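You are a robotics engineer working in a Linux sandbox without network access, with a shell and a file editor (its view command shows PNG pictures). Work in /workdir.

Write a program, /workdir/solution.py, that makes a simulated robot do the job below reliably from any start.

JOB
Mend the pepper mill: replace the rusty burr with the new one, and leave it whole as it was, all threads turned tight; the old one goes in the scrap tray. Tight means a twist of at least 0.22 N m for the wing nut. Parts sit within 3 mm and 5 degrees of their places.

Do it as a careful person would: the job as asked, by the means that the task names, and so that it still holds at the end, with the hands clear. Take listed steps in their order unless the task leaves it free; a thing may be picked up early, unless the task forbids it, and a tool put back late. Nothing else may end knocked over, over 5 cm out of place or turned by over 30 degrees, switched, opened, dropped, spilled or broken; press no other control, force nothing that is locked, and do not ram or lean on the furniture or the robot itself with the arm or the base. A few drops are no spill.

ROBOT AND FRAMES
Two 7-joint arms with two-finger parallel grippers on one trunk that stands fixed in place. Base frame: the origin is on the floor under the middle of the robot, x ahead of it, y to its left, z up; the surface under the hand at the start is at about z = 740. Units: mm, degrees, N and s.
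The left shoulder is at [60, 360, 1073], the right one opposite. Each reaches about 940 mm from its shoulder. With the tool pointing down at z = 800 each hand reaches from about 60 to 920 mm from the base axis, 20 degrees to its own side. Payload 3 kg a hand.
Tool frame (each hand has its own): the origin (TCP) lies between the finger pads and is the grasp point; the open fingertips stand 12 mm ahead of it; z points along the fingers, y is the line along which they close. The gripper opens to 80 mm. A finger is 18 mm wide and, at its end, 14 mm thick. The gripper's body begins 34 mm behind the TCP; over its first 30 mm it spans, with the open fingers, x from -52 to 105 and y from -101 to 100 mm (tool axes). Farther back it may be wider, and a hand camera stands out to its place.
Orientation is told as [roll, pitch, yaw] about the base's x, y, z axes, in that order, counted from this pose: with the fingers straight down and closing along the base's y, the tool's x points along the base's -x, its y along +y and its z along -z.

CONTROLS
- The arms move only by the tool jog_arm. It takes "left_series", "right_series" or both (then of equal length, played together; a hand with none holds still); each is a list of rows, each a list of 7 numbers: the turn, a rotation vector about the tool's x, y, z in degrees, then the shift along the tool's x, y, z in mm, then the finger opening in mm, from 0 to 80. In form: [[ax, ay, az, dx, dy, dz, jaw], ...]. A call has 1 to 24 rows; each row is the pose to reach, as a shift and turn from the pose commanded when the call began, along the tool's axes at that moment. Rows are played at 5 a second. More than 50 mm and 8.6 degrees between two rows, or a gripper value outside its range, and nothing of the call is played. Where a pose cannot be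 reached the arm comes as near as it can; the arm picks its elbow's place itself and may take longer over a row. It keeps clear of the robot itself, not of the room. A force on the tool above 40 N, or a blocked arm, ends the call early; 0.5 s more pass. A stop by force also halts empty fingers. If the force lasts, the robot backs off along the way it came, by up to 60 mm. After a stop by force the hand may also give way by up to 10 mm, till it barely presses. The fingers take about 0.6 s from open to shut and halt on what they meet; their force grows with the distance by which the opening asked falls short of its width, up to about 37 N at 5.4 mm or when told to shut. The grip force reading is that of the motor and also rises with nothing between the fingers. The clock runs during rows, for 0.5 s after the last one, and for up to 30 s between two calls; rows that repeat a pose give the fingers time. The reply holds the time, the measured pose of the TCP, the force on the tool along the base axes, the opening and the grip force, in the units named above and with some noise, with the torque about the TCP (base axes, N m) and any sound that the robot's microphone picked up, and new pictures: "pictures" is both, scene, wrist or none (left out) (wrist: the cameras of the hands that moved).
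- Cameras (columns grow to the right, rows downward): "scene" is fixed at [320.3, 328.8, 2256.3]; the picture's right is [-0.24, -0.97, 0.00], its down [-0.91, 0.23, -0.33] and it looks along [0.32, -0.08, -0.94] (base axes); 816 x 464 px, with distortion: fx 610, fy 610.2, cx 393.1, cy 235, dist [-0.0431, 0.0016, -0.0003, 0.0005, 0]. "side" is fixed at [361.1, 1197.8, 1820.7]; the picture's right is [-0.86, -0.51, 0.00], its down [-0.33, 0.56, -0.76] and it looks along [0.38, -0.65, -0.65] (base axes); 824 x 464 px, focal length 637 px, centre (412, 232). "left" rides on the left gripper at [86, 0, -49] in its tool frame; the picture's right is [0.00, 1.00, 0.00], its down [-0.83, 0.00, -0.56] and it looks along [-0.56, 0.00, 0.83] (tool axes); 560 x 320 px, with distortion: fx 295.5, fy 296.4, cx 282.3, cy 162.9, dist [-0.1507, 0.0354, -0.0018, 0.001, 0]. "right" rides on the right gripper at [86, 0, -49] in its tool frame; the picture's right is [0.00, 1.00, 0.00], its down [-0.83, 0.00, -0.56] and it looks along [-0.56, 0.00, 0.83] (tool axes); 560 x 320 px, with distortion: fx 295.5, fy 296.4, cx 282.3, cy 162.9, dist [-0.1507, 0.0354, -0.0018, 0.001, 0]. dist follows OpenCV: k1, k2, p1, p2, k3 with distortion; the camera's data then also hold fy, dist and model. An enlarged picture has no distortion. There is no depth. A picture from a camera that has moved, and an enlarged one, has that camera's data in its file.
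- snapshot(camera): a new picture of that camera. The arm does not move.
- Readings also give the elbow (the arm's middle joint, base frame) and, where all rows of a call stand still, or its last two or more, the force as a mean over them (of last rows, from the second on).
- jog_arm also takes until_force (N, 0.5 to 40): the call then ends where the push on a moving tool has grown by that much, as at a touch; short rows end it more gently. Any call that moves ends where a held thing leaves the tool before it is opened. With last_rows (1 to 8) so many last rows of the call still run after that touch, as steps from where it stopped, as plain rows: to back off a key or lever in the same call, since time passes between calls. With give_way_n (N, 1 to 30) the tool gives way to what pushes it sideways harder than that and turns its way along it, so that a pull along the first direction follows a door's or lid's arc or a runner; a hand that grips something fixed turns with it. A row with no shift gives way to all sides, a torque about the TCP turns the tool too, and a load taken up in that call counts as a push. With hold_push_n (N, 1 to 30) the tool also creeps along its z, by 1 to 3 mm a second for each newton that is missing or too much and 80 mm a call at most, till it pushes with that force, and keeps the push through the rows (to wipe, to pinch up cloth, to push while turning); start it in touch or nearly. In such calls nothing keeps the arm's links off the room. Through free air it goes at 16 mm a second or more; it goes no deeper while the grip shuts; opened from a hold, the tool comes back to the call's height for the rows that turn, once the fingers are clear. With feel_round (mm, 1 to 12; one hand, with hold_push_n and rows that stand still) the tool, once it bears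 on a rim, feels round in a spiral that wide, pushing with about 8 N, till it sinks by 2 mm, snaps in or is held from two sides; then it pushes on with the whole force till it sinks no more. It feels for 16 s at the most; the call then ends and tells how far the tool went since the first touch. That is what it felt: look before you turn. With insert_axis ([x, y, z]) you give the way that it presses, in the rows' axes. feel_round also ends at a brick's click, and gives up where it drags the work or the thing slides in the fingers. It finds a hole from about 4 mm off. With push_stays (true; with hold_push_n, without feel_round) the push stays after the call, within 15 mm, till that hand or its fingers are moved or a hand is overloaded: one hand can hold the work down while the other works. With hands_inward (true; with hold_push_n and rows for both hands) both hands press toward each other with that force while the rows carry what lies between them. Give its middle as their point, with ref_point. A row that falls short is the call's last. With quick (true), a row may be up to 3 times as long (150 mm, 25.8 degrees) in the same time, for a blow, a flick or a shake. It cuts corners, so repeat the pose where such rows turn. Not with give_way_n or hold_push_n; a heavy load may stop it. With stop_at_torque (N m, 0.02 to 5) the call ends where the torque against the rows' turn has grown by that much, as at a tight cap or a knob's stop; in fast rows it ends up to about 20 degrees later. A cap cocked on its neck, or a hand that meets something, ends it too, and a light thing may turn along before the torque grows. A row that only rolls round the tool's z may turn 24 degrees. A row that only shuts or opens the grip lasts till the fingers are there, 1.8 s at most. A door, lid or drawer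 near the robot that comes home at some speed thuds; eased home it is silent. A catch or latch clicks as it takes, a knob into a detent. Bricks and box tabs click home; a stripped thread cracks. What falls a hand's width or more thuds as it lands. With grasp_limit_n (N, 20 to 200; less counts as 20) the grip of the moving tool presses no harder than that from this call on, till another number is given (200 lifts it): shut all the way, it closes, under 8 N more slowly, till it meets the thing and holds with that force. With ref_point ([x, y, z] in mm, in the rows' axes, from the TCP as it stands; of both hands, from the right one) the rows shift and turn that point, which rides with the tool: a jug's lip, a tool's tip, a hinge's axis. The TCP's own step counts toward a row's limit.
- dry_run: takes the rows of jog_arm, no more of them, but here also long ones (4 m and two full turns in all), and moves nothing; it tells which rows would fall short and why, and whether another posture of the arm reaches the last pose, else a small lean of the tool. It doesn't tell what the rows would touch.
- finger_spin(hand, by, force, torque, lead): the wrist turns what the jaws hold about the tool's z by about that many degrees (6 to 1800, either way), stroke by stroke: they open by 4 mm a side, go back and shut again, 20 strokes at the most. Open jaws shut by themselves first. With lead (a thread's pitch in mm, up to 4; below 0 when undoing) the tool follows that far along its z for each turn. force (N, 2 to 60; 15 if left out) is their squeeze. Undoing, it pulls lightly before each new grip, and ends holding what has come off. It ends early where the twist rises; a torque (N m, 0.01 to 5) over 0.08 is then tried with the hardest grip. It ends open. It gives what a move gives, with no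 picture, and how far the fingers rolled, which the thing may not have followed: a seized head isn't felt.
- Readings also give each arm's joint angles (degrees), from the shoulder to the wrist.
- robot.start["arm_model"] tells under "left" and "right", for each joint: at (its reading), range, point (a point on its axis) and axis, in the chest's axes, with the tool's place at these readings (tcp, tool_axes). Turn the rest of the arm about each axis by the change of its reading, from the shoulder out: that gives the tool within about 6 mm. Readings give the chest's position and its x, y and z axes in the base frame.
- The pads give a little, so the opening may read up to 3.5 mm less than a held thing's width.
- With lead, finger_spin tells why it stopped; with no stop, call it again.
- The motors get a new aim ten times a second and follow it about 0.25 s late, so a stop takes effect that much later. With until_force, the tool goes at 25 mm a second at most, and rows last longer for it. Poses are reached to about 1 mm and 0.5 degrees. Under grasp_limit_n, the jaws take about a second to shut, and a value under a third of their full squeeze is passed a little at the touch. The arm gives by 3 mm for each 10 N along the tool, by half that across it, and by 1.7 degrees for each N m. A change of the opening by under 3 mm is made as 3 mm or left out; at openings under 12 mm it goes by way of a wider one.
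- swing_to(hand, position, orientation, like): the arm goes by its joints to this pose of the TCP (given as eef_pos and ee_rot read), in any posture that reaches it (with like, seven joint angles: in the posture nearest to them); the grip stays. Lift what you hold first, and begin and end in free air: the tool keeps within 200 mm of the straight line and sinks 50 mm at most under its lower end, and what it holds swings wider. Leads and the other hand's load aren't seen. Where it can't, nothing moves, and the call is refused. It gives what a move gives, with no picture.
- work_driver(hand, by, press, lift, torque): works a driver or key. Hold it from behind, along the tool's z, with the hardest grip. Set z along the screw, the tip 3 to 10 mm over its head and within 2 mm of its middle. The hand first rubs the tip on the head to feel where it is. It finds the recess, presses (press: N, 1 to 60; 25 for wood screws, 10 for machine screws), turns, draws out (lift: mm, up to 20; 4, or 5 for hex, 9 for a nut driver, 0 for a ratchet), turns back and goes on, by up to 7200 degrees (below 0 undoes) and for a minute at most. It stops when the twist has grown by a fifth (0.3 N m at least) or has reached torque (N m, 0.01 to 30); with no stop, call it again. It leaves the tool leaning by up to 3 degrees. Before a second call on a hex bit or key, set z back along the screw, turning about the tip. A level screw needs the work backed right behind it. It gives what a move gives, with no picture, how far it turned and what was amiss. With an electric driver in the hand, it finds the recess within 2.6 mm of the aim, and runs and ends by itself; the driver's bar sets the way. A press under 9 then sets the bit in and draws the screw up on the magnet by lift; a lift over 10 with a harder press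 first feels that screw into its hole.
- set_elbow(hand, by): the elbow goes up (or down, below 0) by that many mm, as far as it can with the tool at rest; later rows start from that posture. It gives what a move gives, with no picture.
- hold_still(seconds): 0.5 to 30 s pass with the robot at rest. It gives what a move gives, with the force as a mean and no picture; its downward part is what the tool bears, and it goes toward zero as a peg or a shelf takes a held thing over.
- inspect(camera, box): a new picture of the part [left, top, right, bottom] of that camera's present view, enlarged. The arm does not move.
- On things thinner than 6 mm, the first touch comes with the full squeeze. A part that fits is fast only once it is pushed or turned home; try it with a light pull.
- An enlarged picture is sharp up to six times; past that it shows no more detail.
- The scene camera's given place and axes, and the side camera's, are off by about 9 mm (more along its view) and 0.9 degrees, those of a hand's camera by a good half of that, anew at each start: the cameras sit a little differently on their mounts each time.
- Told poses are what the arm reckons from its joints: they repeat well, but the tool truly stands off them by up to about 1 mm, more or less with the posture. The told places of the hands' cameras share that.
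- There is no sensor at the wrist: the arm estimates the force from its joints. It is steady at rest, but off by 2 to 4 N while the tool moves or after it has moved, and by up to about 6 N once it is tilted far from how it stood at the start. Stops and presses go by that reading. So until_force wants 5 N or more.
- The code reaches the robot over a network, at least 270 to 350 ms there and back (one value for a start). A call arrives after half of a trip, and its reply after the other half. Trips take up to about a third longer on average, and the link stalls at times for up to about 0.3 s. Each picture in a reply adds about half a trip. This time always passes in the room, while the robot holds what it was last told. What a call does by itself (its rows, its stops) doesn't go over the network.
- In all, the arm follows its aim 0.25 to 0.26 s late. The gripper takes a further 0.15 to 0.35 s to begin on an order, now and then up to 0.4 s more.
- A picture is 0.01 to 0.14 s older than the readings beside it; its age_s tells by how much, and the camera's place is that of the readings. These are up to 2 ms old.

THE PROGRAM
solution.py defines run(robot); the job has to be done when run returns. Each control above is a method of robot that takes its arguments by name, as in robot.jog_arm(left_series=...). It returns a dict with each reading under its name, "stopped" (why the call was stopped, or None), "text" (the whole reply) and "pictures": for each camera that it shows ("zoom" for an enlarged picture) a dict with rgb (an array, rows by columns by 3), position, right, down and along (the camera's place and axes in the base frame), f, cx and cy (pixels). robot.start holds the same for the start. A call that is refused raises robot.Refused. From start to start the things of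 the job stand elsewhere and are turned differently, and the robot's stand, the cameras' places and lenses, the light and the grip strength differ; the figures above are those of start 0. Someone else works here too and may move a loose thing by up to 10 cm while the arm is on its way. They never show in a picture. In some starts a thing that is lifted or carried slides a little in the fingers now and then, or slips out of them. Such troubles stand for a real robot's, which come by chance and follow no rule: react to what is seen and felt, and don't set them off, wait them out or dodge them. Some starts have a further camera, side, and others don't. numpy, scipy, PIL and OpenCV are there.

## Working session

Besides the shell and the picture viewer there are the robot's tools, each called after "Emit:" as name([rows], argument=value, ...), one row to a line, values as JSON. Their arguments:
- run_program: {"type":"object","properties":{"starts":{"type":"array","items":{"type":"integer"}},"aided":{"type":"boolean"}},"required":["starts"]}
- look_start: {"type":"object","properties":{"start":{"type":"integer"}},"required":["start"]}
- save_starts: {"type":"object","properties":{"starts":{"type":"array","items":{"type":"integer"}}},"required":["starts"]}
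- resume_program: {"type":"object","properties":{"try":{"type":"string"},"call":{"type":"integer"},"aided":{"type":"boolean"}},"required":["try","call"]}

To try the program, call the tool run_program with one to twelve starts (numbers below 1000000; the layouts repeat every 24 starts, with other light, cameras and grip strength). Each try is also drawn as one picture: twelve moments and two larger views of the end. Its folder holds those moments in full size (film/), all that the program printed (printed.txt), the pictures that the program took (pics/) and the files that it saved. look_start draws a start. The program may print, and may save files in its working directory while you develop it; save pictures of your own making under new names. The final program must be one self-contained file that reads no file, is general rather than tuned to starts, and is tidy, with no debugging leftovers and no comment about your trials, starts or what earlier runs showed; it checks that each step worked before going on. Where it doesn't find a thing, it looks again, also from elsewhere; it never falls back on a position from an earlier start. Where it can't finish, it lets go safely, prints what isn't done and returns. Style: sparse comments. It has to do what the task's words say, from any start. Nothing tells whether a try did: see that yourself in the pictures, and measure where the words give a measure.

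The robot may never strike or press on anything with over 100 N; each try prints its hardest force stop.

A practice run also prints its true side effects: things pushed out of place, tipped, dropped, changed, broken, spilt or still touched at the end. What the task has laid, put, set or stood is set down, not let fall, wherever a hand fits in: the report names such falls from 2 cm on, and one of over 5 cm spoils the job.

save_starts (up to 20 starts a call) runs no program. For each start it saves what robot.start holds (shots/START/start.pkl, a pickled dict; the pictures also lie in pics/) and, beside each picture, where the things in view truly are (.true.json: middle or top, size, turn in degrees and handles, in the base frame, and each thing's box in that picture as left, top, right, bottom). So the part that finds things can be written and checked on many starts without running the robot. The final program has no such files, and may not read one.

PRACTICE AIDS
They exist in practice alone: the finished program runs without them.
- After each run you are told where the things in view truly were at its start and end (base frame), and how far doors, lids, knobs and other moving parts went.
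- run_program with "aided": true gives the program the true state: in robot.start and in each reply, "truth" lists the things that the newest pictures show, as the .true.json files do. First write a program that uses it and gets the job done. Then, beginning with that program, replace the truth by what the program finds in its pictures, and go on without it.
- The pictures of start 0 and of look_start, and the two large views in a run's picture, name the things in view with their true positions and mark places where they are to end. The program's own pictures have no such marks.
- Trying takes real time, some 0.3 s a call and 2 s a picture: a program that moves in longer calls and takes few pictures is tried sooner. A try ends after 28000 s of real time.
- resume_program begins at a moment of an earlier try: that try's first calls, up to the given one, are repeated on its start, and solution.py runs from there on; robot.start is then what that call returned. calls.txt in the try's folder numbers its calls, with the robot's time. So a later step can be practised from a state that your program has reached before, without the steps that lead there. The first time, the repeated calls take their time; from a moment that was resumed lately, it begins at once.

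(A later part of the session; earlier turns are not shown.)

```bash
        for cost, arm, grip, width, pitch in sorted(options, key=lambda option: option[0]):
            tool, opening = part.pose @ grip, width + 14
            way = [apply(raised(tool, by), hand_points(opening)) for by in (0, 8, 16)] + [apply(tool, finger_points(width + 3))]
            if arm.reaches(tool) and clearance(np.concatenate(way), itself) > 1 and self.room(arm, part, tool, opening) > 1.5:
                break
        else:
            raise Trouble(f"the {part.name} lies where no hand can take it")
        note("rearrange " + part.name, part.pose, cost, arm.side, tool, width, pitch)  #DEV
        place = self.free_place(arm, part, (-170, 100 * (arm.sign + owner.sign) - 30), -85, grip, pitch)
        if self.grasp(arm, part, grip, width, opening):
            arm.shift(25 * UP, pace=8)
            self.set_down(part, place)
            self.search(part)

    # ------------------------------------------------------------ carrying

    def check_hold(self, part):
        """See how the part sits in the fingers."""
        arm = part.arm
        view = arm.look()
        solids, slack = (part.solids[1:2], (0.2, 0.2, 4, 0, 0, 0)) if part is self.burr else (part.solids, IN_HAND)
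        pivot = frame(arm.at, yaw_of(arm.pose))
        pose, share = fit(solids, part.now, [view], slack, reach=7, pivot=pivot)
        note("hold " + part.name, inverse(arm.pose) @ pose, share, inverse(pivot) @ pose, inverse(pivot) @ part.now)  #DEV
        if share > 0.35:
            part.hold = inverse(arm.pose) @ pose

    def lift(self, part):
        mounted = part.mounted
        if mounted and part in self.nuts:
            self.unscrew(part)
        part.arm.shift((part.rise if mounted else 25) * UP, pace=8)

    def carry(self, part, pose, above):
        """Bring the held part over a pose."""
        goal = pose @ inverse(part.hold)
        hang = max(goal[2, 3] - lowest(part.solids, pose), part.arm.at[2] - lowest(part.solids, part.now))
        part.arm.travel(raised(goal, above), height=self.table + (180 if part.stance else 205) + hang)

    def release(self, part):
        arm, part.pose, part.arm = part.arm, part.now, None
        arm.set_jaw(min(max(part.opening, arm.gap + 14), 80))
        arm.shift(25 * UP, pace=8)
        arm.go(arm.drawn_in(arm.pose @ frame(-35 * UP)))

    def free_place(self, arm, part, beside, turn, grip, pitch):
        """A pose on bare table near a spot beside the mill, with room for the hand at a turn from its bearing."""
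        wish, known, corners = self.mill[:3, 3] + (*beside, 0), self.things(part), corners_of(part.solids)
        spots = [spot for spot in wish + lattice((-240, 240), (-240, 240), (0, 0), 20)
                 if all(480 < apart(spot, hand.shoulder) < 690 for hand in (arm, self.owner(part)))]
        for stand in ((0, 15, 430), (-60, 15, 480), (60, 15, 480)):
            view = self.view_of(arm, wish, *stand)
            bare = likeness(cv2.medianBlur(view.rgb, 5), view.table)["table"] > 0.4
            for spot in sorted(spots, key=lambda spot: apart(spot, wish)):
                pose = tool_at((0, 0, 0), arm.bearing(spot) + turn * arm.sign, pitch) @ inverse(grip)
                low, high = apply(pose, corners).min(axis=0), apply(pose, corners).max(axis=0)
                offset = spot - np.append((low + high)[:2] / 2, low[2])
                pose, ground = frame(offset) @ pose, offset + lattice(*zip(low[:2] - 25, high[:2] + 25), (low[2], low[2]), 6)
                pixels = view.project(ground)
                if (view.shows(pixels).all() and bare[tuple(pixels.astype(int).T[::-1])].mean() > 0.97
                        and clearance(ground + 5 * UP, known) > 10 and arm.reaches(pose @ grip)
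                        and clearance(apply(pose @ grip, hand_points(part.opening)), known) > 15):
                    note("place for " + part.name, pose)  #DEV
                    return pose
        raise Trouble(f"there is no room for the {part.name}")

    def usual_place(self, part, beside):
        grip = part.grips[0] if part.arm is None else inverse(part.hold)
        pitch = self.left.angles(grip)[1]
        return self.free_place(self.owner(part), part, beside, part.turn, grip, pitch)

    def set_down(self, part, pose):
        arm = part.arm
        self.carry(part, pose, 40)
        if tilt_of(pose) < 1:
            self.check_hold(part)
        goal = pose @ inverse(part.hold)
        arm.go(raised(goal, 20))
        height = arm.lower(raised(goal, -8)) - 8
        note("set down " + part.name, height)  #DEV
        if height > 12:
            raise Blocked(f"something lies where the {part.name} was to go")
        self.release(part)
        part.pose = frame((*part.pose[:2, 3], pose[2, 3]), yaw_of(part.pose)) if tilt_of(pose) < 1 else pose

    def handle(self, part, deliver):
        """Take a part and deliver it, beginning anew wherever it slips away or does not get there."""
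        for _ in range(7):
            try:
                if part.arm is None:
                    self.take(part)
                if deliver(part):
                    return
            except Slipped:
                arm, part.pose, part.arm = part.arm, part.now, None
                note("SLIPPED " + part.name, part.pose)  #DEV
                arm.set_jaw(part.opening)
                self.search(part)
            except Blocked as trouble:
                note("BLOCKED " + part.name, trouble)  #DEV
                for arm in (self.left, self.right):
                    if arm.at[2] < self.table + 220:
                        arm.shift(30 * UP, pace=8)
        raise Trouble(f"the {part.name} does not get to its place")

    def take_off(self, part, beside):
        places = [self.usual_place(part, beside)]

        def park(part):
            self.lift(part)
            self.set_down(part, places.pop() if places else self.usual_place(part, beside))
            return True

        self.handle(part, park)

    def insert(self, part, home):
        """Lower the held part into place, trying round about wherever it bears too early."""
        arm, slack = part.arm, 10.5 if part in self.nuts else 3.5
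        tries = [(offset, 0) for offset in RINGS]
        if part is self.crank:
            sense = 1 if arm.angles(arm.pose)[2] < arm.bearing(arm.at) - 45 else -1
            tries = [(offset, sense * twist) for offset, twist in zip(RINGS[:1] * 5 + RINGS[:7] * 2 + RINGS, cycle(TWISTS))]
        centre, level, count = home, np.inf, 0
        while count < len(tries):
            offset, twist = tries[count]
            aim = frame(offset) @ centre
            goal = aim @ frame(yaw=twist) @ inverse(part.hold)
            if level < np.inf:
                arm.shift(4 * UP)
            arm.settle(raised(goal, min(level + 4.5, part.rise)))
            height = arm.lower(raised(goal, -4)) - 4
            if slack < height < level - 4:
                self.check_hold(part)
                height = part.now[2, 3] - home[2, 3]
            note("insert " + part.name, height, offset, twist)  #DEV
            if height < slack:
                if twist:
                    arm.shift(0.5 * UP, -twist, spin=6)
                return True
            if height < level - 1.2:
                centre, level, count = aim, height, 0
            count += 1
        return False

    def mount(self, part):
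        arm = part.arm
        self.lift(part)
        if part in self.nuts:
            home = frame(part.home[:3, 3], arm.bearing(part.home[:3, 3]) + 100)
        else:
            home, _, room = self.best_grip(arm, part, part.home, [inverse(part.hold)])
            note("mount " + part.name, home, room)  #DEV
        self.carry(part, home, part.rise + 3)
        self.check_hold(part)
        if not self.insert(part, home):
            arm.shift(part.rise * UP, pace=8)
            self.set_down(part, self.usual_place(part, (-150, 220)))
            return False
        if part in self.nuts:
            self.screw(part)
        self.release(part)
        return self.seated(part, home)

    def seated(self, part, home):
        """See whether a part that has just been let go sits in its place."""
        view = self.left.look()
        if part in self.nuts:
            pose, share = self.pointing(part, [view])
            home = frame(part.home[:3, 3], yaw_of(pose))
        else:
            pose, share = fit(part.solids, home, [view], (0.5, 0.5, 4, 2, 2, 3), reach=5, others=self.things(part))
        note("seated " + part.name, pose, share, inverse(home) @ pose)  #DEV
        part.pose = home
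        return True

    # ------------------------------------------------------------ threads

    def wind_back(self, nut, turn, rise=0.0):
        """Let go of the nut and turn the hand half round."""
        self.left.width = None
        self.left.play([[0, 0, 0, 0, 0, -rise, 0], [0, 0, 0, 0, 0, -rise, nut.opening]]
                       + [[0, 0, -turn * k / 8, 0, 0, -rise, nut.opening] for k in range(1, 9)])

    def stroke(self, turn, after=(), **options):
        """Grip the nut and turn it along its thread."""
        arm = self.left
        rows = [[0, 0, -turn * k / 8, 0, 0, -LEAD * turn * k / 8, 0] for k in range(9)]
        stopped = arm.play(rows + [np.add(rows[-1], (0, 0, 0, 0, 0, -rise, 0)) for rise in after], **options)
        if not 11 < arm.gap < 24:
            raise Slipped("the wing nut is not in the fingers")
        return stopped

    def unscrew(self, nut):
        arm = self.left
        turn = np.clip(arm.bearing(arm.at) + 100 - arm.angles(arm.pose)[2], 0, 188)
        for stroke in range(24):
            level = arm.at[2] + LEAD * turn
            self.stroke(turn, after=(4.5, 4.5))
            note("undo", stroke, arm.at[2] - level, arm.at, arm.gap)  #DEV
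            if arm.at[2] - level > 2.8:
                arm.width, self.strokes = arm.gap, max(self.strokes, stroke)
                return
            turn = 180
            sink = 0.6 * (stroke < 4)
            self.wind_back(nut, -turn, -4.5 - sink)
            nut.hold = frame(-sink * UP) @ nut.hold
        raise Trouble("the wing nut does not come off")

    def screw(self, nut):
        """Run a nut that lies on its stud down the thread, and tighten it."""
        arm = self.left
        arm.set_jaw(nut.opening)
        arm.settle(tool_at(nut.home[:3, 3] + 23 * UP, arm.angles(arm.pose)[2]))
        arm.set_jaw(0)
        arm.shift(-UP)
        for stroke in range(self.strokes - 2):
            stopped = self.stroke(-180, stop_at_torque=0.7)
            note("do", stroke, arm.at, arm.angles(arm.pose), arm.gap, arm.read("wrist_torque"), stopped)  #DEV
            if stopped:
                break
            self.wind_back(nut, 180)
        self.tighten(nut)

    def tighten(self, nut):
        arm = self.left
        end = arm.bearing(arm.at) - 80
        for _ in range(30):
            if arm.angles(arm.pose)[2] < end + 10:
                self.wind_back(nut, 180)
            if not arm.clasp(11, 24):
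                raise Slipped("the wing nut is not in the fingers")
            stopped = None
            while not stopped and arm.angles(arm.pose)[2] > end + 5:
                turn = max(end - arm.angles(arm.pose)[2], -92)
                stopped = arm.shift(LEAD * turn * UP, turn, spin=4, stop_at_torque=0.55)
            note("do slowly", arm.at, arm.angles(arm.pose), arm.gap, arm.read("wrist_torque"), stopped)  #DEV
            if stopped and self.resists(nut):
                return
        raise Trouble("the wing nut does not get tight")

    def resists(self, nut):
        """Twist the nut on by small steps, let go and tell whether it was tight."""
        arm = self.left
        for _ in range(8):
            arm.shift((0, 0, 0), -3, rest=2)
            twist = arm.read("wrist_torque")[2]
            note("twist", twist, arm.gap, arm.angles(arm.pose))  #DEV
            if twist > 0.95:
                break
        arm.set_jaw(nut.opening)
        note("tight", twist, arm.read("wrist_torque")[2])  #DEV
        return twist - arm.read("wrist_torque")[2] > 0.65

    def retighten(self):
        """One nut rocks the bridge a little under the other, so both are tried once more."""
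        arm = self.left
        for nut in self.nuts[::-1]:
            place = nut.home[:3, 3]
            tool = tool_at(place + 16 * UP, nearest(yaw_of(nut.pose), arm.bearing(place) + 20, 180))
            arm.travel(raised(tool, 30), nut.opening, height=place[2] + 68)
            arm.lower(tool, force=9)
            arm.settle(tool)
            self.tighten(nut)
            arm.shift(30 * UP, pace=10)

    # ------------------------------------------------------------ steps

    def in_tray(self, part):
        points = apply(inverse(self.tray) @ part.pose, corners_of(part.solids))
        return np.all(np.abs(points).max(axis=0) < (92, 62, 48))

    def lay_in_tray(self, part):
        arm = self.right
        self.lift(part)
        arm.go(raised(arm.pose, 1000 - arm.at[2]))
        arm.go(tool_at((self.tray[0, 3] - 50, self.tray[1, 3], 1000), 0, -20))
        for _ in range(4):
            along = nearest(yaw_of(self.tray), 170, 180)
            goal = tool_at(self.tray[:3, 3] - 3 * unit(along) + 23 * UP, along, 33)
            arm.travel(frame(60 * unit(along)) @ raised(goal, 170), height=930)
            tray, share = fit(TRAY, self.tray, [arm.look()], (6, 6, 0, 0, 0, 5), reach=10, others=self.things(TRAY_WALLS))
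            note("tray again", tray, share)  #DEV
            if share > 0.4:
                break
            arm.go(arm.drawn_in(frame(110 * unit(along - 90)) @ raised(arm.pose, 90)))
            tray = self.tray_in(arm.look())
            self.tray = self.tray if tray is None else tray
        else:
            raise Trouble("the scrap tray is not to be found")
        goal, self.tray = tray @ inverse(self.tray) @ goal, tray
        arm.go(raised(goal, 60))
        arm.go(raised(goal, 30))
        height = arm.lower(raised(goal, -12))
        note("tray touch", height - 12)  #DEV
        self.release(part)
        if not self.sighted(part, arm.look()):
            self.search(part)
        return self.in_tray(part)

    def steps(self):
        near, far = self.nuts
        return [("find the mill, the tray and the new burr", self.survey),
                ("take off the crank", lambda: self.take_off(self.crank, (-90, 430))),
                ("take off the first wing nut", lambda: self.take_off(near, (-190, 340))),
                ("take off the second wing nut", lambda: self.take_off(far, (-180, 250))),
                ("take off the bridge", lambda: self.take_off(self.bridge, (-70, 240))),
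                ("take off the hopper", lambda: self.take_off(self.hopper, (-160, 120))),
                ("lay the rusty burr in the tray", lambda: self.handle(self.rusty, self.lay_in_tray)),
                ("put in the new burr", lambda: self.handle(self.burr, self.mount)),
                ("put on the hopper", lambda: self.handle(self.hopper, self.mount)),
                ("put on the bridge", lambda: self.handle(self.bridge, self.mount)),
                ("screw on the first wing nut", lambda: self.handle(far, self.mount)),
                ("screw on the second wing nut", lambda: self.handle(near, self.mount)),
                ("tighten both wing nuts fully", self.retighten),
                ("put on the crank", lambda: self.handle(self.crank, self.mount))]

    def finish(self):
        """Put down whatever is still held and take the hands away."""
        for part in self.parts:
            if part.arm is not None:
                with suppress(Trouble, self.robot.Refused):
                    if not part.mounted:
                        self.set_down(part, self.usual_place(part, (-170, 170 * part.arm.sign)))
            if part.arm is not None:
                with suppress(Trouble, self.robot.Refused):
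                    part.arm.lower(raised(part.arm.pose, self.table - part.arm.at[2]))
                    self.release(part)
        for arm in (self.left, self.right):
            with suppress(Trouble, self.robot.Refused):
                self.withdraw(arm)


def run(robot):
    robot = Logged(robot)  #DEV
    job = Job(robot)
    robot.job = job  #DEV
    steps = job.steps()
    steps = steps[resume(job):]  #DEV
    try:
        while steps:
            checkpoint(job, len(job.steps()) - len(steps), steps[0][0])  #DEV
            steps[0][1]()
            steps.pop(0)
        print("The mill is mended.")
    except (Trouble, robot.Refused) as trouble:
        print(f"Stopped: {trouble}. Not done: {'; '.join(name for name, _ in steps)}.")
        note("GAVE UP", trouble)  #DEV
    job.finish()
    robot.snapshot(camera="scene")  #DEV
E
python - <<'E'
import sys; sys.path.insert(0,'/workdir/dev')
from ed import F
f=F('40')
f.between('''        things = [(BASE, self.mill), (TRAY_WALLS''','''    def owner''','''        things = [(solids, pose) for solids, pose in ((BASE, self.mill), (TRAY_WALLS, self.tray), (BLOCK, self.block))
                  if solids not in without]
        things += [(part.solids, part.now) for part in self.parts if part not in without]
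        return [(solids, pose) for solids, pose in things if pose is not None]

''')
E
python dev/build.py
```

```text
1498 lines
```

```bash
cd /workdir && ls && wc -l dev/src/* && ls runs 2>/dev/null | tail -5
```

```text
dev
pics
runs
shots
show.py
solution.py
start0
   80 dev/src/00_head.py
  124 dev/src/10_shapes.py
  342 dev/src/20_vision.py
  176 dev/src/30_arm.py
  695 dev/src/40_job.py
 1417 total
030_start1
030_start2
030_start4
030_start7
031_start4
```

```bash
cd /workdir && cat dev/src/00_head.py dev/src/10_shapes.py
```

```text
"""Replace the rusty burr of a pepper mill with the new one and put the mill together again."""
from contextlib import suppress
from itertools import chain, cycle, product

import cv2
import numpy as np
from scipy.spatial import ConvexHull
from scipy.spatial.transform import Rotation
from scipy.special import expit

DOWN = np.diag([-1.0, 1.0, -1.0])
UP = np.array([0.0, 0.0, 1.0])
TABLE = 740.0


class Trouble(Exception):
    """A step did not work."""


# ---------------------------------------------------------------- frames

def frame(at=(0, 0, 0), yaw=0.0, pitch=0.0, roll=0.0):
    pose = np.eye(4)
    pose[:3, :3] = Rotation.from_euler("xyz", [roll, pitch, yaw], degrees=True).as_matrix()
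    pose[:3, 3] = at
    return pose


def tool_at(at, yaw, pitch=0.0, roll=0.0):
    pose = frame(at, yaw, pitch, roll)
    pose[:3, :3] = pose[:3, :3] @ DOWN
    return pose


def nudge(step):
    """The pose of a shift (mm) and a rotation vector (degrees)."""
    pose = np.eye(4)
    pose[:3, :3] = Rotation.from_rotvec(step[3:], degrees=True).as_matrix()
    pose[:3, 3] = step[:3]
    return pose


def inverse(pose):
    back = np.eye(4)
    back[:3, :3] = pose[:3, :3].T
    back[:3, 3] = -pose[:3, :3].T @ pose[:3, 3]
    return back


def apply(pose, points):
    return np.asarray(points, float) @ pose[:3, :3].T + pose[:3, 3]


def raised(pose, by):
    return frame((0, 0, by)) @ pose


def yaw_of(pose):
    return np.degrees(np.arctan2(pose[1, 0], pose[0, 0]))


def tilt_of(pose):
    return np.degrees(np.arccos(np.clip(pose[2, 2], -1, 1)))


def heading(vector):
    return np.degrees(np.arctan2(vector[1], vector[0]))


def unit(angle):
    return np.array([np.cos(np.radians(angle)), np.sin(np.radians(angle)), 0.0])


def nearest(angle, to, period=360.0):
    return to + (angle - to + period / 2) % period - period / 2


def apart(a, b):
    return float(np.hypot(a[0] - b[0], a[1] - b[1]))


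# ---------------------------------------------------------------- shapes

class Solid:
    """A convex piece of a part, in the part's frame."""

    def __init__(self, colour, points):
        hull = ConvexHull(points)
        self.colour, self.volume = colour, hull.volume
        self.points = hull.points[hull.vertices]
        self.planes = np.unique(hull.equations.round(5), axis=0)

    def met_at(self, eye, ends):
        """Where the rays from the eye enter the solid (1 at their ends), or infinity."""
        rate = (ends - eye) @ self.planes[:, :3].T
        with np.errstate(divide="ignore", invalid="ignore"):
            t = -(self.planes[:, :3] @ eye + self.planes[:, 3]) / rate
        enter = np.where(rate < 0, t, -np.inf).max(axis=1)
        leave = np.where(rate >= 0, t, np.inf).min(axis=1)
        return np.where((enter < leave) & (leave > 0), enter, np.inf)


def turned(colour, profile, x=0.0, sides=36):
    a = (np.arange(sides) + 0.5) * 2 * np.pi / sides
    return Solid(colour, [(x + r * c, r * s, z) for z, r in profile for c, s in zip(np.cos(a), np.sin(a))])


def slab(colour, xs, ys, zs):
    return Solid(colour, [(x, y, z) for x in xs for y in ys for z in zs])


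def plate(colour, outline, half):
    return Solid(colour, [(x, y, z) for x, z in outline for y in (-half, half)])


def burr_solids(colour):
    return [turned(colour, [(0, 2), (2.7, 4), (15, 4)]), turned(colour, [(15, 19), (17, 19), (41, 9.8)]),
            turned(colour, [(40, 6), (118, 6)]), turned(colour, [(118, 5.4), (136, 5.4)], sides=12)]


def fingers(gap):
    return [Solid(None, [(x, side * (gap / 2 + y), z) for z, half, back in ((12, 8, 14), (5, 9.5, 16), (-34, 10, 28))
                         for x in (-half, half) for y in (0.3, back)]) for side in (-1, 1)]


WING = [(6, 1), (15.8, 7.2), (18.4, 17.2), (16.2, 20.6), (11.1, 20.6), (7.1, 12)]
NUT = [turned("brass", [(0, 9), (11.1, 7.8)]), plate("brass", WING, 1.7), plate("brass", [(-x, z) for x, z in WING], 1.7)]
CRANK = [turned("black", [(0, 11.5), (13.8, 11.5)]), slab("black", (0, 81.5), (-6.8, 6.8), (0, 5)),
         turned("rust", [(10, 8), (15.6, 12.5), (29.6, 12.5), (32.6, 10.7)], x=74),
         turned("black", [(5, 6.5), (10, 6.5)], x=74, sides=12)]
BRIDGE = [slab("red", (-74, 74), (-11.8, 11.8), (0, 9.9)), turned("red", [(9.9, 11.9), (22, 11.9)])]
HOPPER = [turned("green", [(0, 28), (30.3, 28)]), turned("green", [(30.3, 28), (50.2, 46), (63.8, 46)], sides=48)]
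BLOCK = [slab("wood", (-32, 32), (-32, 32), (0, 20))]
TRAY = [Solid("grey", [(sx * (77 + r * np.cos(a)), sy * (47.5 + r * np.sin(a)), z) for z, r in ((0, 11), (27.6, 12.5))
                       for sx in (-1, 1) for sy in (-1, 1) for a in np.linspace(0, np.pi / 2, 5)])]
TRAY_WALLS = [slab("grey", (-88, 88), (-58, 58), (0, 4)),
              *[slab("grey", (side * 86, side * 90), (-60, 60), (0, 28)) for side in (-1, 1)],
              *[slab("grey", (-90, 90), (side * 56, side * 60), (0, 28)) for side in (-1, 1)]]
BASE = [slab("rust", (-98, 98), (-70, 70), (0, 11)), slab("rust", (-80, 80), (-58, 58), (11, 52)),
        slab("black", (-80, 80), (-60, 60), (52, 68)), turned("black", [(68, 33.8), (74, 33.8)]),
        *[turned(colour, profile, x=x, sides=12) for x in (-60, 60)
          for colour, profile in (("black", [(68, 6), (132, 6)]), ("steel", [(132, 4), (156, 4)]))]]


def moved(solids, pose):
    return [Solid(solid.colour, apply(pose, solid.points)) for solid in solids]


def corners_of(solids):
    return np.concatenate([solid.points for solid in solids])


def middle_of(solids):
    return (corners_of(solids).min(axis=0) + corners_of(solids).max(axis=0)) / 2


def lowest(solids, pose):
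    return apply(pose, corners_of(solids))[:, 2].min()


def length_of(solids):
    return np.ptp(corners_of(solids), axis=0).max()


TOP = moved(BRIDGE, frame(132 * UP)) + moved(HOPPER, frame(68 * UP))
STOCK = BLOCK + moved(burr_solids(None), frame(5 * UP))


def lattice(xs, ys, zs, step=9.0):
    axes = [np.linspace(a, b, int(np.ceil((b - a) / step)) + 1) for a, b in (xs, ys, zs)]
    return np.stack(np.meshgrid(*axes), axis=-1).reshape(-1, 3)


HAND = np.concatenate([lattice((-20, 20), (-101, 101), (-100, -34)), lattice((-52, -20), (-25, 25), (-100, -45)),
                       lattice((20, 70), (-10, 10), (-90, -60)), lattice((68, 103), (-22, 22), (-90, -53)),
                       lattice((-45, 45), (-45, 45), (-210, -100), 12.0)])


def finger_points(gap):
    finger = np.concatenate([lattice((-9, 9), (0, 14), (0, 12), 5.0), lattice((-9, 9), (0, 22), (-34, 0), 7.0)])
    finger = finger + (0, gap / 2, 0)
    return np.concatenate([finger, finger * (1, -1, 1)])


def hand_points(gap):
    return np.concatenate([finger_points(gap), HAND])


def sag(tool, gap):
    """The height over the table that the tool's origin needs at its attitude."""
    return max(-(finger_points(gap) @ tool[2, :3]).min(), 3 - (HAND @ tool[2, :3]).min())


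def clearance(points, obstacles):
    """The least distance from the points to the obstacles, counted up to 30 mm."""
    least = 30.0
    for solids, pose in obstacles:
        local = apply(inverse(pose), points)
        for solid in solids:
            near = local[np.all((local > solid.points.min(axis=0) - 30) & (local < solid.points.max(axis=0) + 30), axis=1)]
            if len(near):
                least = min(least, (near @ solid.planes[:, :3].T + solid.planes[:, 3]).max(axis=1).min())
    return least
```

```bash
cd /workdir && cat dev/src/20_vision.py
```

```text
# ---------------------------------------------------------------- pictures

CONTRASTS = {"brass": ("black", "red", "green", "grey"), "red": ("black", "green", "grey", "wood", "steel"),
             "green": ("black", "red", "grey", "wood", "rust", "steel"), "rust": ("black", "green", "grey"),
             "black": ("red", "wood"), "steel": ("black", "wood")}


def likeness(rgb, table, loose=False):
    """How much the pixels look like each colour (0 to 1), judged against the table's colour."""
    tone = np.log((rgb * (table.mean() / table) + 12) / (table.mean() + 12))
    warm, yellow, light = tone[..., 0] - tone[..., 1], tone[..., 1] - tone[..., 2], tone.max(axis=-1)
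    return {
        "red": expit((warm - yellow - (0.12 if loose else 0.55)) / 0.06) * expit((warm - (0.2 if loose else 0.35)) / 0.05),
        "green": expit((-warm - 0.17) / 0.04) * expit((yellow + 0.08) / 0.05),
        "brass": expit((yellow - 0.3) / 0.06) * expit((yellow - warm - 0.1) / 0.06),
        "wood": expit((yellow - 0.17) / 0.04) * expit((0.33 - warm) / 0.04) * expit((warm - 0.05) / 0.03),
        "rust": expit((warm - 0.3) / 0.05) * expit((yellow - 0.05) / 0.06) * expit((warm - yellow + 0.1) / 0.06),
        "black": expit((-light - 0.85) / 0.12) * expit((0.25 - np.abs(warm)) / 0.06),
        "grey": np.maximum(expit((-yellow - 0.09) / 0.025), expit((-light - 0.55) / 0.08)) * expit((0.12 - np.abs(warm)) / 0.04),
        "steel": np.maximum(expit((-yellow - 0.08) / 0.02), expit((-light - 0.24) / 0.04) * expit((0.08 - yellow) / 0.03))
                 * expit((0.12 - np.abs(warm)) / 0.04) * expit((light + 1.1) / 0.08),
        "table": expit((0.13 - np.hypot(warm, yellow)) / 0.02) * expit((light + 0.6) / 0.08),
    }


class View:
    """A picture with its camera; `fix` is the camera's pose relative to the told one."""

    def __init__(self, picture, fix, tint=None):
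        self.rgb = np.asarray(picture["rgb"], np.float32)
        self.told = np.eye(4)
        axes = np.array([picture["right"], picture["down"], picture["along"]], float).T
        self.told[:3, :3] = Rotation.from_matrix(axes).as_matrix()
        self.told[:3, 3] = picture["position"]
        self.pose = self.told @ fix
        self.focal = np.array([picture["f"], picture.get("fy", picture["f"])], float)
        self.centre = np.array([picture["cx"], picture["cy"]], float)
        self.dist = np.array(picture.get("dist", np.zeros(5)), float)
        self.size = np.array(self.rgb.shape[1::-1])
        self.fingers = []
        pixels = self.rgb[::4, ::4].reshape(-1, 3)
        pale = pixels[pixels.min(axis=1) > max(0.68 * pixels.max(axis=1).mean(), 40)]
        level = np.median(pale if len(pale) > 200 else pixels, axis=0) + 1
        self.table = (level if tint is None else tint * level.mean()).astype(np.float32)
        self.tint = self.table / self.table.mean()

    def distort(self, flat):
        k1, k2, p1, p2, k3 = self.dist
        x, y = flat[..., 0], flat[..., 1]
        r2 = x * x + y * y
        gain = 1 + r2 * (k1 + r2 * (k2 + r2 * k3))
        bent = np.stack([x * gain + 2 * p1 * x * y + p2 * (r2 + 2 * x * x),
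                         y * gain + 2 * p2 * x * y + p1 * (r2 + 2 * y * y)], axis=-1)
        return bent * self.focal + self.centre

    def project(self, points, pose=None):
        local = apply(inverse(self.pose if pose is None else pose), points)
        return self.distort(local[..., :2] / np.maximum(local[..., 2:], 1.0))

    def shows(self, pixels, margin=0):
        return np.all((pixels >= margin) & (pixels <= self.size - 1 - margin), axis=-1)

    def rays(self, pixels):
        """The lines of sight of pixels, in the base frame, one unit deep."""
        flat = (np.asarray(pixels, float) - self.centre) / self.focal
        for _ in range(6):
            flat = flat + (pixels - self.distort(flat)) / self.focal
        return flat @ self.pose[:3, :2].T + self.pose[:3, 2]

    def point(self, pixel, z):
        """The point at height z that a pixel shows."""
        ray = self.rays(pixel)
        return self.pose[:3, 3] + ray * (z - self.pose[2, 3]) / min(ray[2], -1e-3)

    def depth(self, point):
        return max((point - self.pose[:3, 3]) @ self.pose[:3, 2], 1.0)

    def scale(self, point):
        """Pixels per millimetre at a point."""
        return self.focal[0] / self.depth(point)

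    def sample(self, pixels):
        pixels = np.ascontiguousarray(pixels, np.float32)
        return cv2.remap(self.rgb, pixels[..., 0], pixels[..., 1], cv2.INTER_LINEAR, borderMode=cv2.BORDER_REPLICATE)


def outline(view, solids, pose, others=(), spacing=3.0):
    """Points on the visible outline of each colour: in the part's frame, with picture normals."""
    to_camera = inverse(view.pose) @ pose
    points, normals, owners = [], [], []
    for index, solid in enumerate(solids):
        local = apply(to_camera, solid.points)
        ahead = local[:, 2] > 5
        if solid.colour is None or ahead.sum() < 3:
            continue
        flat = local[ahead, :2] / local[ahead, 2:]
        ring = cv2.convexHull((flat * view.focal).astype(np.float32), returnPoints=False).ravel()
        ring = np.append(ring, ring[0])
        sides = np.diff(flat[ring], axis=0)
        run = np.append(0, np.cumsum(np.linalg.norm(sides, axis=1))) * view.focal[0]
        at = np.arange(spacing / 2, run[-1], max(spacing, run[-1] / 400))
        side = np.searchsorted(run, at) - 1
        share = ((at - run[side]) / np.diff(run)[side])[:, None]
        corners, depth = solid.points[ahead][ring], local[ahead, 2:][ring]
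        near, far = (1 - share) / depth[side], share / depth[side + 1]
        points.append((corners[side] * near + corners[side + 1] * far) / (near + far))
        normals.append(np.stack([sides[side, 1], -sides[side, 0]], axis=1))
        owners.append(np.full(len(at), index))
    if not points:
        return np.zeros((0, 3)), np.zeros((0, 2)), np.zeros(0, object)
    points, normals, owners = np.concatenate(points), np.concatenate(normals), np.concatenate(owners)
    normals /= np.linalg.norm(normals, axis=1, keepdims=True)
    colours = np.array([solid.colour for solid in solids], object)[owners]

    local = apply(to_camera, points)
    flat = local[:, :2] / local[:, 2:]
    pixels = view.distort(flat)
    along = view.distort(flat + 1e-3 * np.stack([-normals[:, 1], normals[:, 0]], axis=1)) - pixels
    keep = view.shows(pixels, 4) & (np.abs(flat).max(axis=1) < 1.5)
    beside = local + np.pad(normals, ((0, 0), (0, 1))) * local[:, 2:] * 2.0 / view.focal[0]
    for group, place in [(solids, pose), *others, *view.fingers]:
        back = inverse(place) @ view.pose
        for index, solid in enumerate(group):
            test = keep & (owners != index) if group is solids and place is pose else keep.copy()
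            met = solid.met_at(back[:3, 3], apply(back, beside[test]))
            blends = (colours[test] == solid.colour) | (solid.colour is None)
            keep[test] = met >= np.where(blends, np.inf, 0.995)
    normals = np.stack([along[:, 1], -along[:, 0]], axis=1) / np.linalg.norm(along, axis=1, keepdims=True)
    return points[keep], normals[keep], colours[keep]


def edges(view, pixels, normals, colours, reach):
    """Along each normal, the offset (pixels) at which the colour ends, and whether it does."""
    steps = np.arange(-np.ceil(reach) - 3.5, np.ceil(reach) + 3.6, 0.5)
    line = pixels[:, None] + normals[:, None] * steps[None, :, None]
    across = np.stack([-normals[:, 1], normals[:, 0]], axis=1)[:, None]
    strip = sum(view.sample(line + k * across) for k in (-0.8, 0, 0.8)) / 3
    like = likeness(strip, view.table, loose=True)
    # Steel mirrors its surroundings, so only its contrast with the background tells where it ends.
    contrast = np.log((strip + 20) / (strip[:, -4:].mean(axis=1, keepdims=True) + 20))
    like["steel"] = expit((np.linalg.norm(contrast, axis=2) + 2 * np.ptp(contrast, axis=2) - 0.3) / 0.07)
    member = np.zeros(strip.shape[:2], np.float32)
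    for colour in set(colours):
        member[colours == colour] = like[colour][colours == colour]
    smooth = cv2.GaussianBlur(128 * (strip / 128) ** 2, (7, 1), 1.3)
    slope = np.linalg.norm(np.gradient(smooth, axis=1), axis=2)
    mean = cv2.blur(member, (5, 1))
    fall = np.clip(np.roll(mean, 4, axis=1) - np.roll(mean, -4, axis=1), 0, 1)
    peak = (slope >= np.roll(slope, 1, axis=1)) & (slope >= np.roll(slope, -1, axis=1))
    worth = peak * fall * np.sqrt(slope) * (np.abs(steps) <= reach) * np.exp(-0.5 * (steps / reach) ** 2)
    best, row = np.clip(worth.argmax(axis=1), 1, len(steps) - 2), np.arange(len(pixels))
    a, b, c = (slope[row, best + k] for k in (-1, 0, 1))
    offset = steps[best] + 0.25 * (a - c) / np.minimum(a - 2 * b + c, -1e-6)
    found = (worth[row, best] > 0) & (fall[row, best] > 0.3) & (b > 0.4)
    return np.where(found, offset, 0.0), found


def fit(solids, pose, views, slack, reach=6.0, pivot=None, others=(), camera_slack=(0,) * 6):
    """Fit a part's outline to the views. `slack` is the doubt in its pose (mm, degrees) in the
    pivot's frame, `reach` how far (mm) to search. Returns the pose and the share of the outline found."""
    pivot = pose if pivot is None else pivot
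    doubt = np.array([*slack, *camera_slack], float)
    free = np.flatnonzero(doubt)
    cameras, within = [view.pose for view in views], inverse(pivot) @ pose
    state, share = np.zeros(12), 0.0

    def placed(x):
        return pivot @ nudge(x[:6]) @ within

    def offsets(x, marks):
        part, fix = placed(x), nudge(x[6:])
        return np.concatenate([((view.project(apply(part, points), camera @ fix) - goals) * normals).sum(axis=1)
                               for view, camera, points, normals, goals in marks])

    for narrow in (1.0, 0.7, 0.4, 0.2, 0.1, 0.0):
        part, marks, total, widths = placed(state), [], 0, []
        for view, camera in zip(views, cameras):
            points, normals, colours = outline(view, solids, part, others)
            if len(points):
                pixels = view.project(apply(part, points))
                width = float(np.clip(narrow * reach * view.scale(apply(part, points.mean(axis=0))), 3.0, 60.0))
                offset, found = edges(view, pixels, normals, colours, width)
                goals = pixels + normals * offset[:, None]
                marks.append((view, camera, points[found], normals[found], goals[found]))
                widths.append(np.full(found.sum(), width))
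                total += len(points)
        if sum(map(len, widths)) < 12:
            return pose, 0.0
        tolerance = 0.25 * np.concatenate(widths)
        for _ in range(3):
            miss = offsets(state, marks)
            weight = 0.25 / (1 + (miss / tolerance) ** 2) / np.maximum(tolerance / 3, 1) ** 2
            rates = np.stack([(offsets(state + 0.01 * np.eye(12)[k], marks) - miss) / 0.01 for k in free], axis=1)
            stiffness = rates.T @ (rates * weight[:, None]) + np.diag(doubt[free] ** -2.0)
            state[free] -= np.linalg.solve(stiffness, rates.T @ (weight * miss) + state[free] / doubt[free] ** 2)
        for view, camera in zip(views, cameras):
            view.pose = camera @ nudge(state[6:])
        share = np.sum(np.abs(offsets(state, marks)) < 1.5) / total
    return placed(state), share


def silhouette(view, solids, pose, corner, shape):
    mask = np.zeros(shape, np.uint8)
    for solid in solids:
        if apply(inverse(view.pose) @ pose, solid.points)[:, 2].min() > 5:
            pixels = np.clip(view.project(apply(pose, solid.points)) - corner, -2000, 2000)
            cv2.fillConvexPoly(mask, cv2.convexHull(np.round(pixels * 16).astype(np.int32)), 1, cv2.LINE_8, 4)
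    return mask


def backdrop(view, known):
    """For each pixel, the depth and the colour of the nearest known thing."""
    depth, colours = np.full(view.rgb.shape[:2], np.inf), np.full(view.rgb.shape[:2], "table", object)
    for solids, pose in [*known, *view.fingers]:
        back, eye = inverse(pose), view.pose[:3, 3]
        for solid in solids:
            rows, columns = np.nonzero(silhouette(view, [solid], pose, (0, 0), depth.shape))
            met = solid.met_at(apply(back, eye), apply(back, eye + view.rays(np.stack([columns, rows], axis=1))))
            nearer = met < depth[rows, columns]
            depth[rows[nearer], columns[nearer]], colours[rows[nearer], columns[nearer]] = met[nearer], solid.colour
    return depth, colours


def colour_mask(view, solids, known=(), clear_from=np.inf):
    """Where the picture has a part's colours, and where it could show them. Known things hide the part,
    unless they lie beyond the depth `clear_from` and its colour stands out against theirs."""
    rgb = cv2.GaussianBlur(view.rgb, (0, 0), 0.7)
    bare = likeness(rgb, view.table)["table"].astype(np.float32)
    shade = (cv2.blur(bare * rgb.mean(axis=2) / view.table.mean(), (81, 81)) + 0.02) / (cv2.blur(bare, (81, 81)) + 0.02)
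    like = likeness(rgb / shade[..., None], view.table)
    depth, behind = backdrop(view, known)
    mask, visible = np.zeros(depth.shape, bool), np.ones(depth.shape, bool)
    for colour in {solid.colour for solid in solids}:
        stands_out = np.any([behind == other for other in ("table", *CONTRASTS.get(colour, ()))], axis=0)
        shown = cv2.erode((stands_out & (depth >= clear_from)).astype(np.uint8), np.ones((5, 5), np.uint8)) > 0
        mask |= shown & (like[colour] > 0.5)
        visible &= shown
    return mask, visible | mask


def overlap(view, solids, pose, mask, visible):
    """How well a part's silhouette covers the mask about it (0 to 1)."""
    pixels = view.project(apply(pose, corners_of(solids)))
    pad = 4 + 0.15 * np.ptp(pixels, axis=0).max()
    low = np.clip(pixels.min(axis=0) - pad, 0, view.size).astype(int)
    high = np.clip(pixels.max(axis=0) + pad, 0, view.size).astype(int)
    if np.any(high <= low):
        return 0.0
    window = np.s_[low[1]:high[1], low[0]:high[0]]
    drawn = (silhouette(view, solids, pose, low, mask[window].shape) > 0) & visible[window]
    return (drawn & mask[window]).sum() / max((drawn | mask[window]).sum(), 1)


def blobs(mask):
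    """The pixels (column, row) of each patch of a mask."""
    joined = cv2.morphologyEx(mask.astype(np.uint8), cv2.MORPH_CLOSE, np.ones((5, 5), np.uint8))
    count, labels, stats, _ = cv2.connectedComponentsWithStats(joined)
    return [np.argwhere(labels == k)[:, ::-1] for k in range(1, count) if stats[k, 4] >= 12]


def in_front(spot):
    return spot[0] > 420 and apart(spot, (0, 0)) < 1100


def sightings(view, solids, known=()):
    """Poses upright on the table that explain the patches of a thing's colours, as (overlap, pose), the best first."""
    mask, visible = colour_mask(view, solids, known)
    corners = corners_of(solids)
    middle, length = middle_of(solids), length_of(solids)
    found = []
    for pixels in blobs(mask):
        aim = view.point((pixels.min(axis=0) + pixels.max(axis=0)) / 2, TABLE + middle[2])
        if in_front(aim) and 0.25 < np.ptp(pixels, axis=0).max() / view.scale(aim) / length < 2.2:
            poses = []
            for yaw in range(0, 180, 15):
                pose = frame(aim, yaw) @ frame(-middle)
                drawn = view.project(apply(pose, corners))
                pose[:3, 3] += aim - view.point((drawn.min(axis=0) + drawn.max(axis=0)) / 2, aim[2])
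                poses.append((overlap(view, solids, pose, mask, visible), pose))
            found.append(max(poses, key=lambda entry: entry[0]))
    return sorted(found, key=lambda entry: -entry[0])


def patches(view, solids, known):
    """Spots at which the picture may show a part, however it lies, as (promise, spot)."""
    depth, found, length = backdrop(view, known)[0], [], length_of(solids)
    for pixels in blobs(colour_mask(view, solids, known, 0)[0]):
        centre = pixels.mean(axis=0)
        ground = min(view.depth(view.point(centre, TABLE)), np.median(depth[pixels[:, 1], pixels[:, 0]]))
        spot = view.pose[:3, 3] + view.rays(centre) * (ground - 0.15 * length)
        pose = frame(spot, heading(view.pose[:3, 0]), roll=60) @ frame(-middle_of(solids))
        area = len(pixels) / max(silhouette(view, solids, pose, (0, 0), depth.shape).sum(), 1)
        if in_front(spot) and 0.15 < area < 3 and np.ptp(pixels, axis=0).max() < 2 * length * view.scale(spot):
            found.append((min(area, 1 / area), spot))
    return found


def locate(solids, views, known, spot):
    """The pose of any attitude near a spot that best explains the views, with its overlap and its share of outline."""
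    middle, length = middle_of(solids), length_of(solids)
    windows, square, target = [], 0.02 * np.eye(3), 0.02 * spot
    for view in views:
        mask, visible = colour_mask(view, solids, known, view.depth(spot) - 0.4 * length)
        centre, radius = view.project(spot), (0.7 * length + 25) * view.scale(spot)
        near = [pixels for pixels in blobs(mask) if np.linalg.norm(pixels.mean(axis=0) - centre) < radius]
        if near:
            pixels = np.concatenate([blob for blob in near if len(blob) > 0.15 * max(map(len, near))])
            ray = view.rays((pixels.min(axis=0) + pixels.max(axis=0)) / 2)
            across = np.eye(3) - np.outer(ray, ray) / (ray @ ray)
            square, target = square + across, target + across @ view.pose[:3, 3]
        low, high = (np.clip(centre + side * 1.3 * radius, 0, view.size).astype(int) for side in (-1, 1))
        window = np.s_[low[1]:high[1], low[0]:high[0]]
        if mask[window].size:
            windows.append((view, low, mask[window], visible[window]))

    def rated(pose):
        pose = raised(pose, max(TABLE - lowest(solids, pose), 0))
        shared, covered = 0, 1
        for view, low, mask, visible in windows:
            drawn = (silhouette(view, solids, pose, low, mask.shape) > 0) & visible
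            shared, covered = shared + np.count_nonzero(drawn & mask), covered + np.count_nonzero(drawn | mask)
        return shared / covered, pose

    def stirred(entry, by):
        pivot = frame(apply(entry[1], middle))
        step = nudge(by * chance.normal(size=6) * np.repeat([0.07 * length, 12], 3))
        return max(entry, rated(pivot @ step @ inverse(pivot) @ entry[1]), key=lambda trial: trial[0])

    chance, centre = np.random.default_rng(0), np.linalg.solve(square, target)
    guesses = [rated(frame(centre, yaw, pitch, roll) @ frame(-middle))
               for yaw in range(0, 360, 20) for pitch in (-60, -30, 0, 30, 60) for roll in range(0, 360, 45)]
    for keep, by in ((40, 1.0), (14, 0.5), (5, 0.25)):
        guesses = sorted(guesses, key=lambda entry: -entry[0])[:keep]
        for _ in range(500 // keep):
            guesses = [stirred(entry, by * chance.random()) for entry in guesses]
    results = []
    for _, pose in guesses:
        for reach in (6, 3):
            pose, share = fit(solids, pose, views, (4, 4, 4, 10, 10, 10), reach, frame(apply(pose, middle)), known)
        results.append((pose, rated(pose)[0], share))
    return max(results, key=lambda result: result[1] + 0.5 * result[2])
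```

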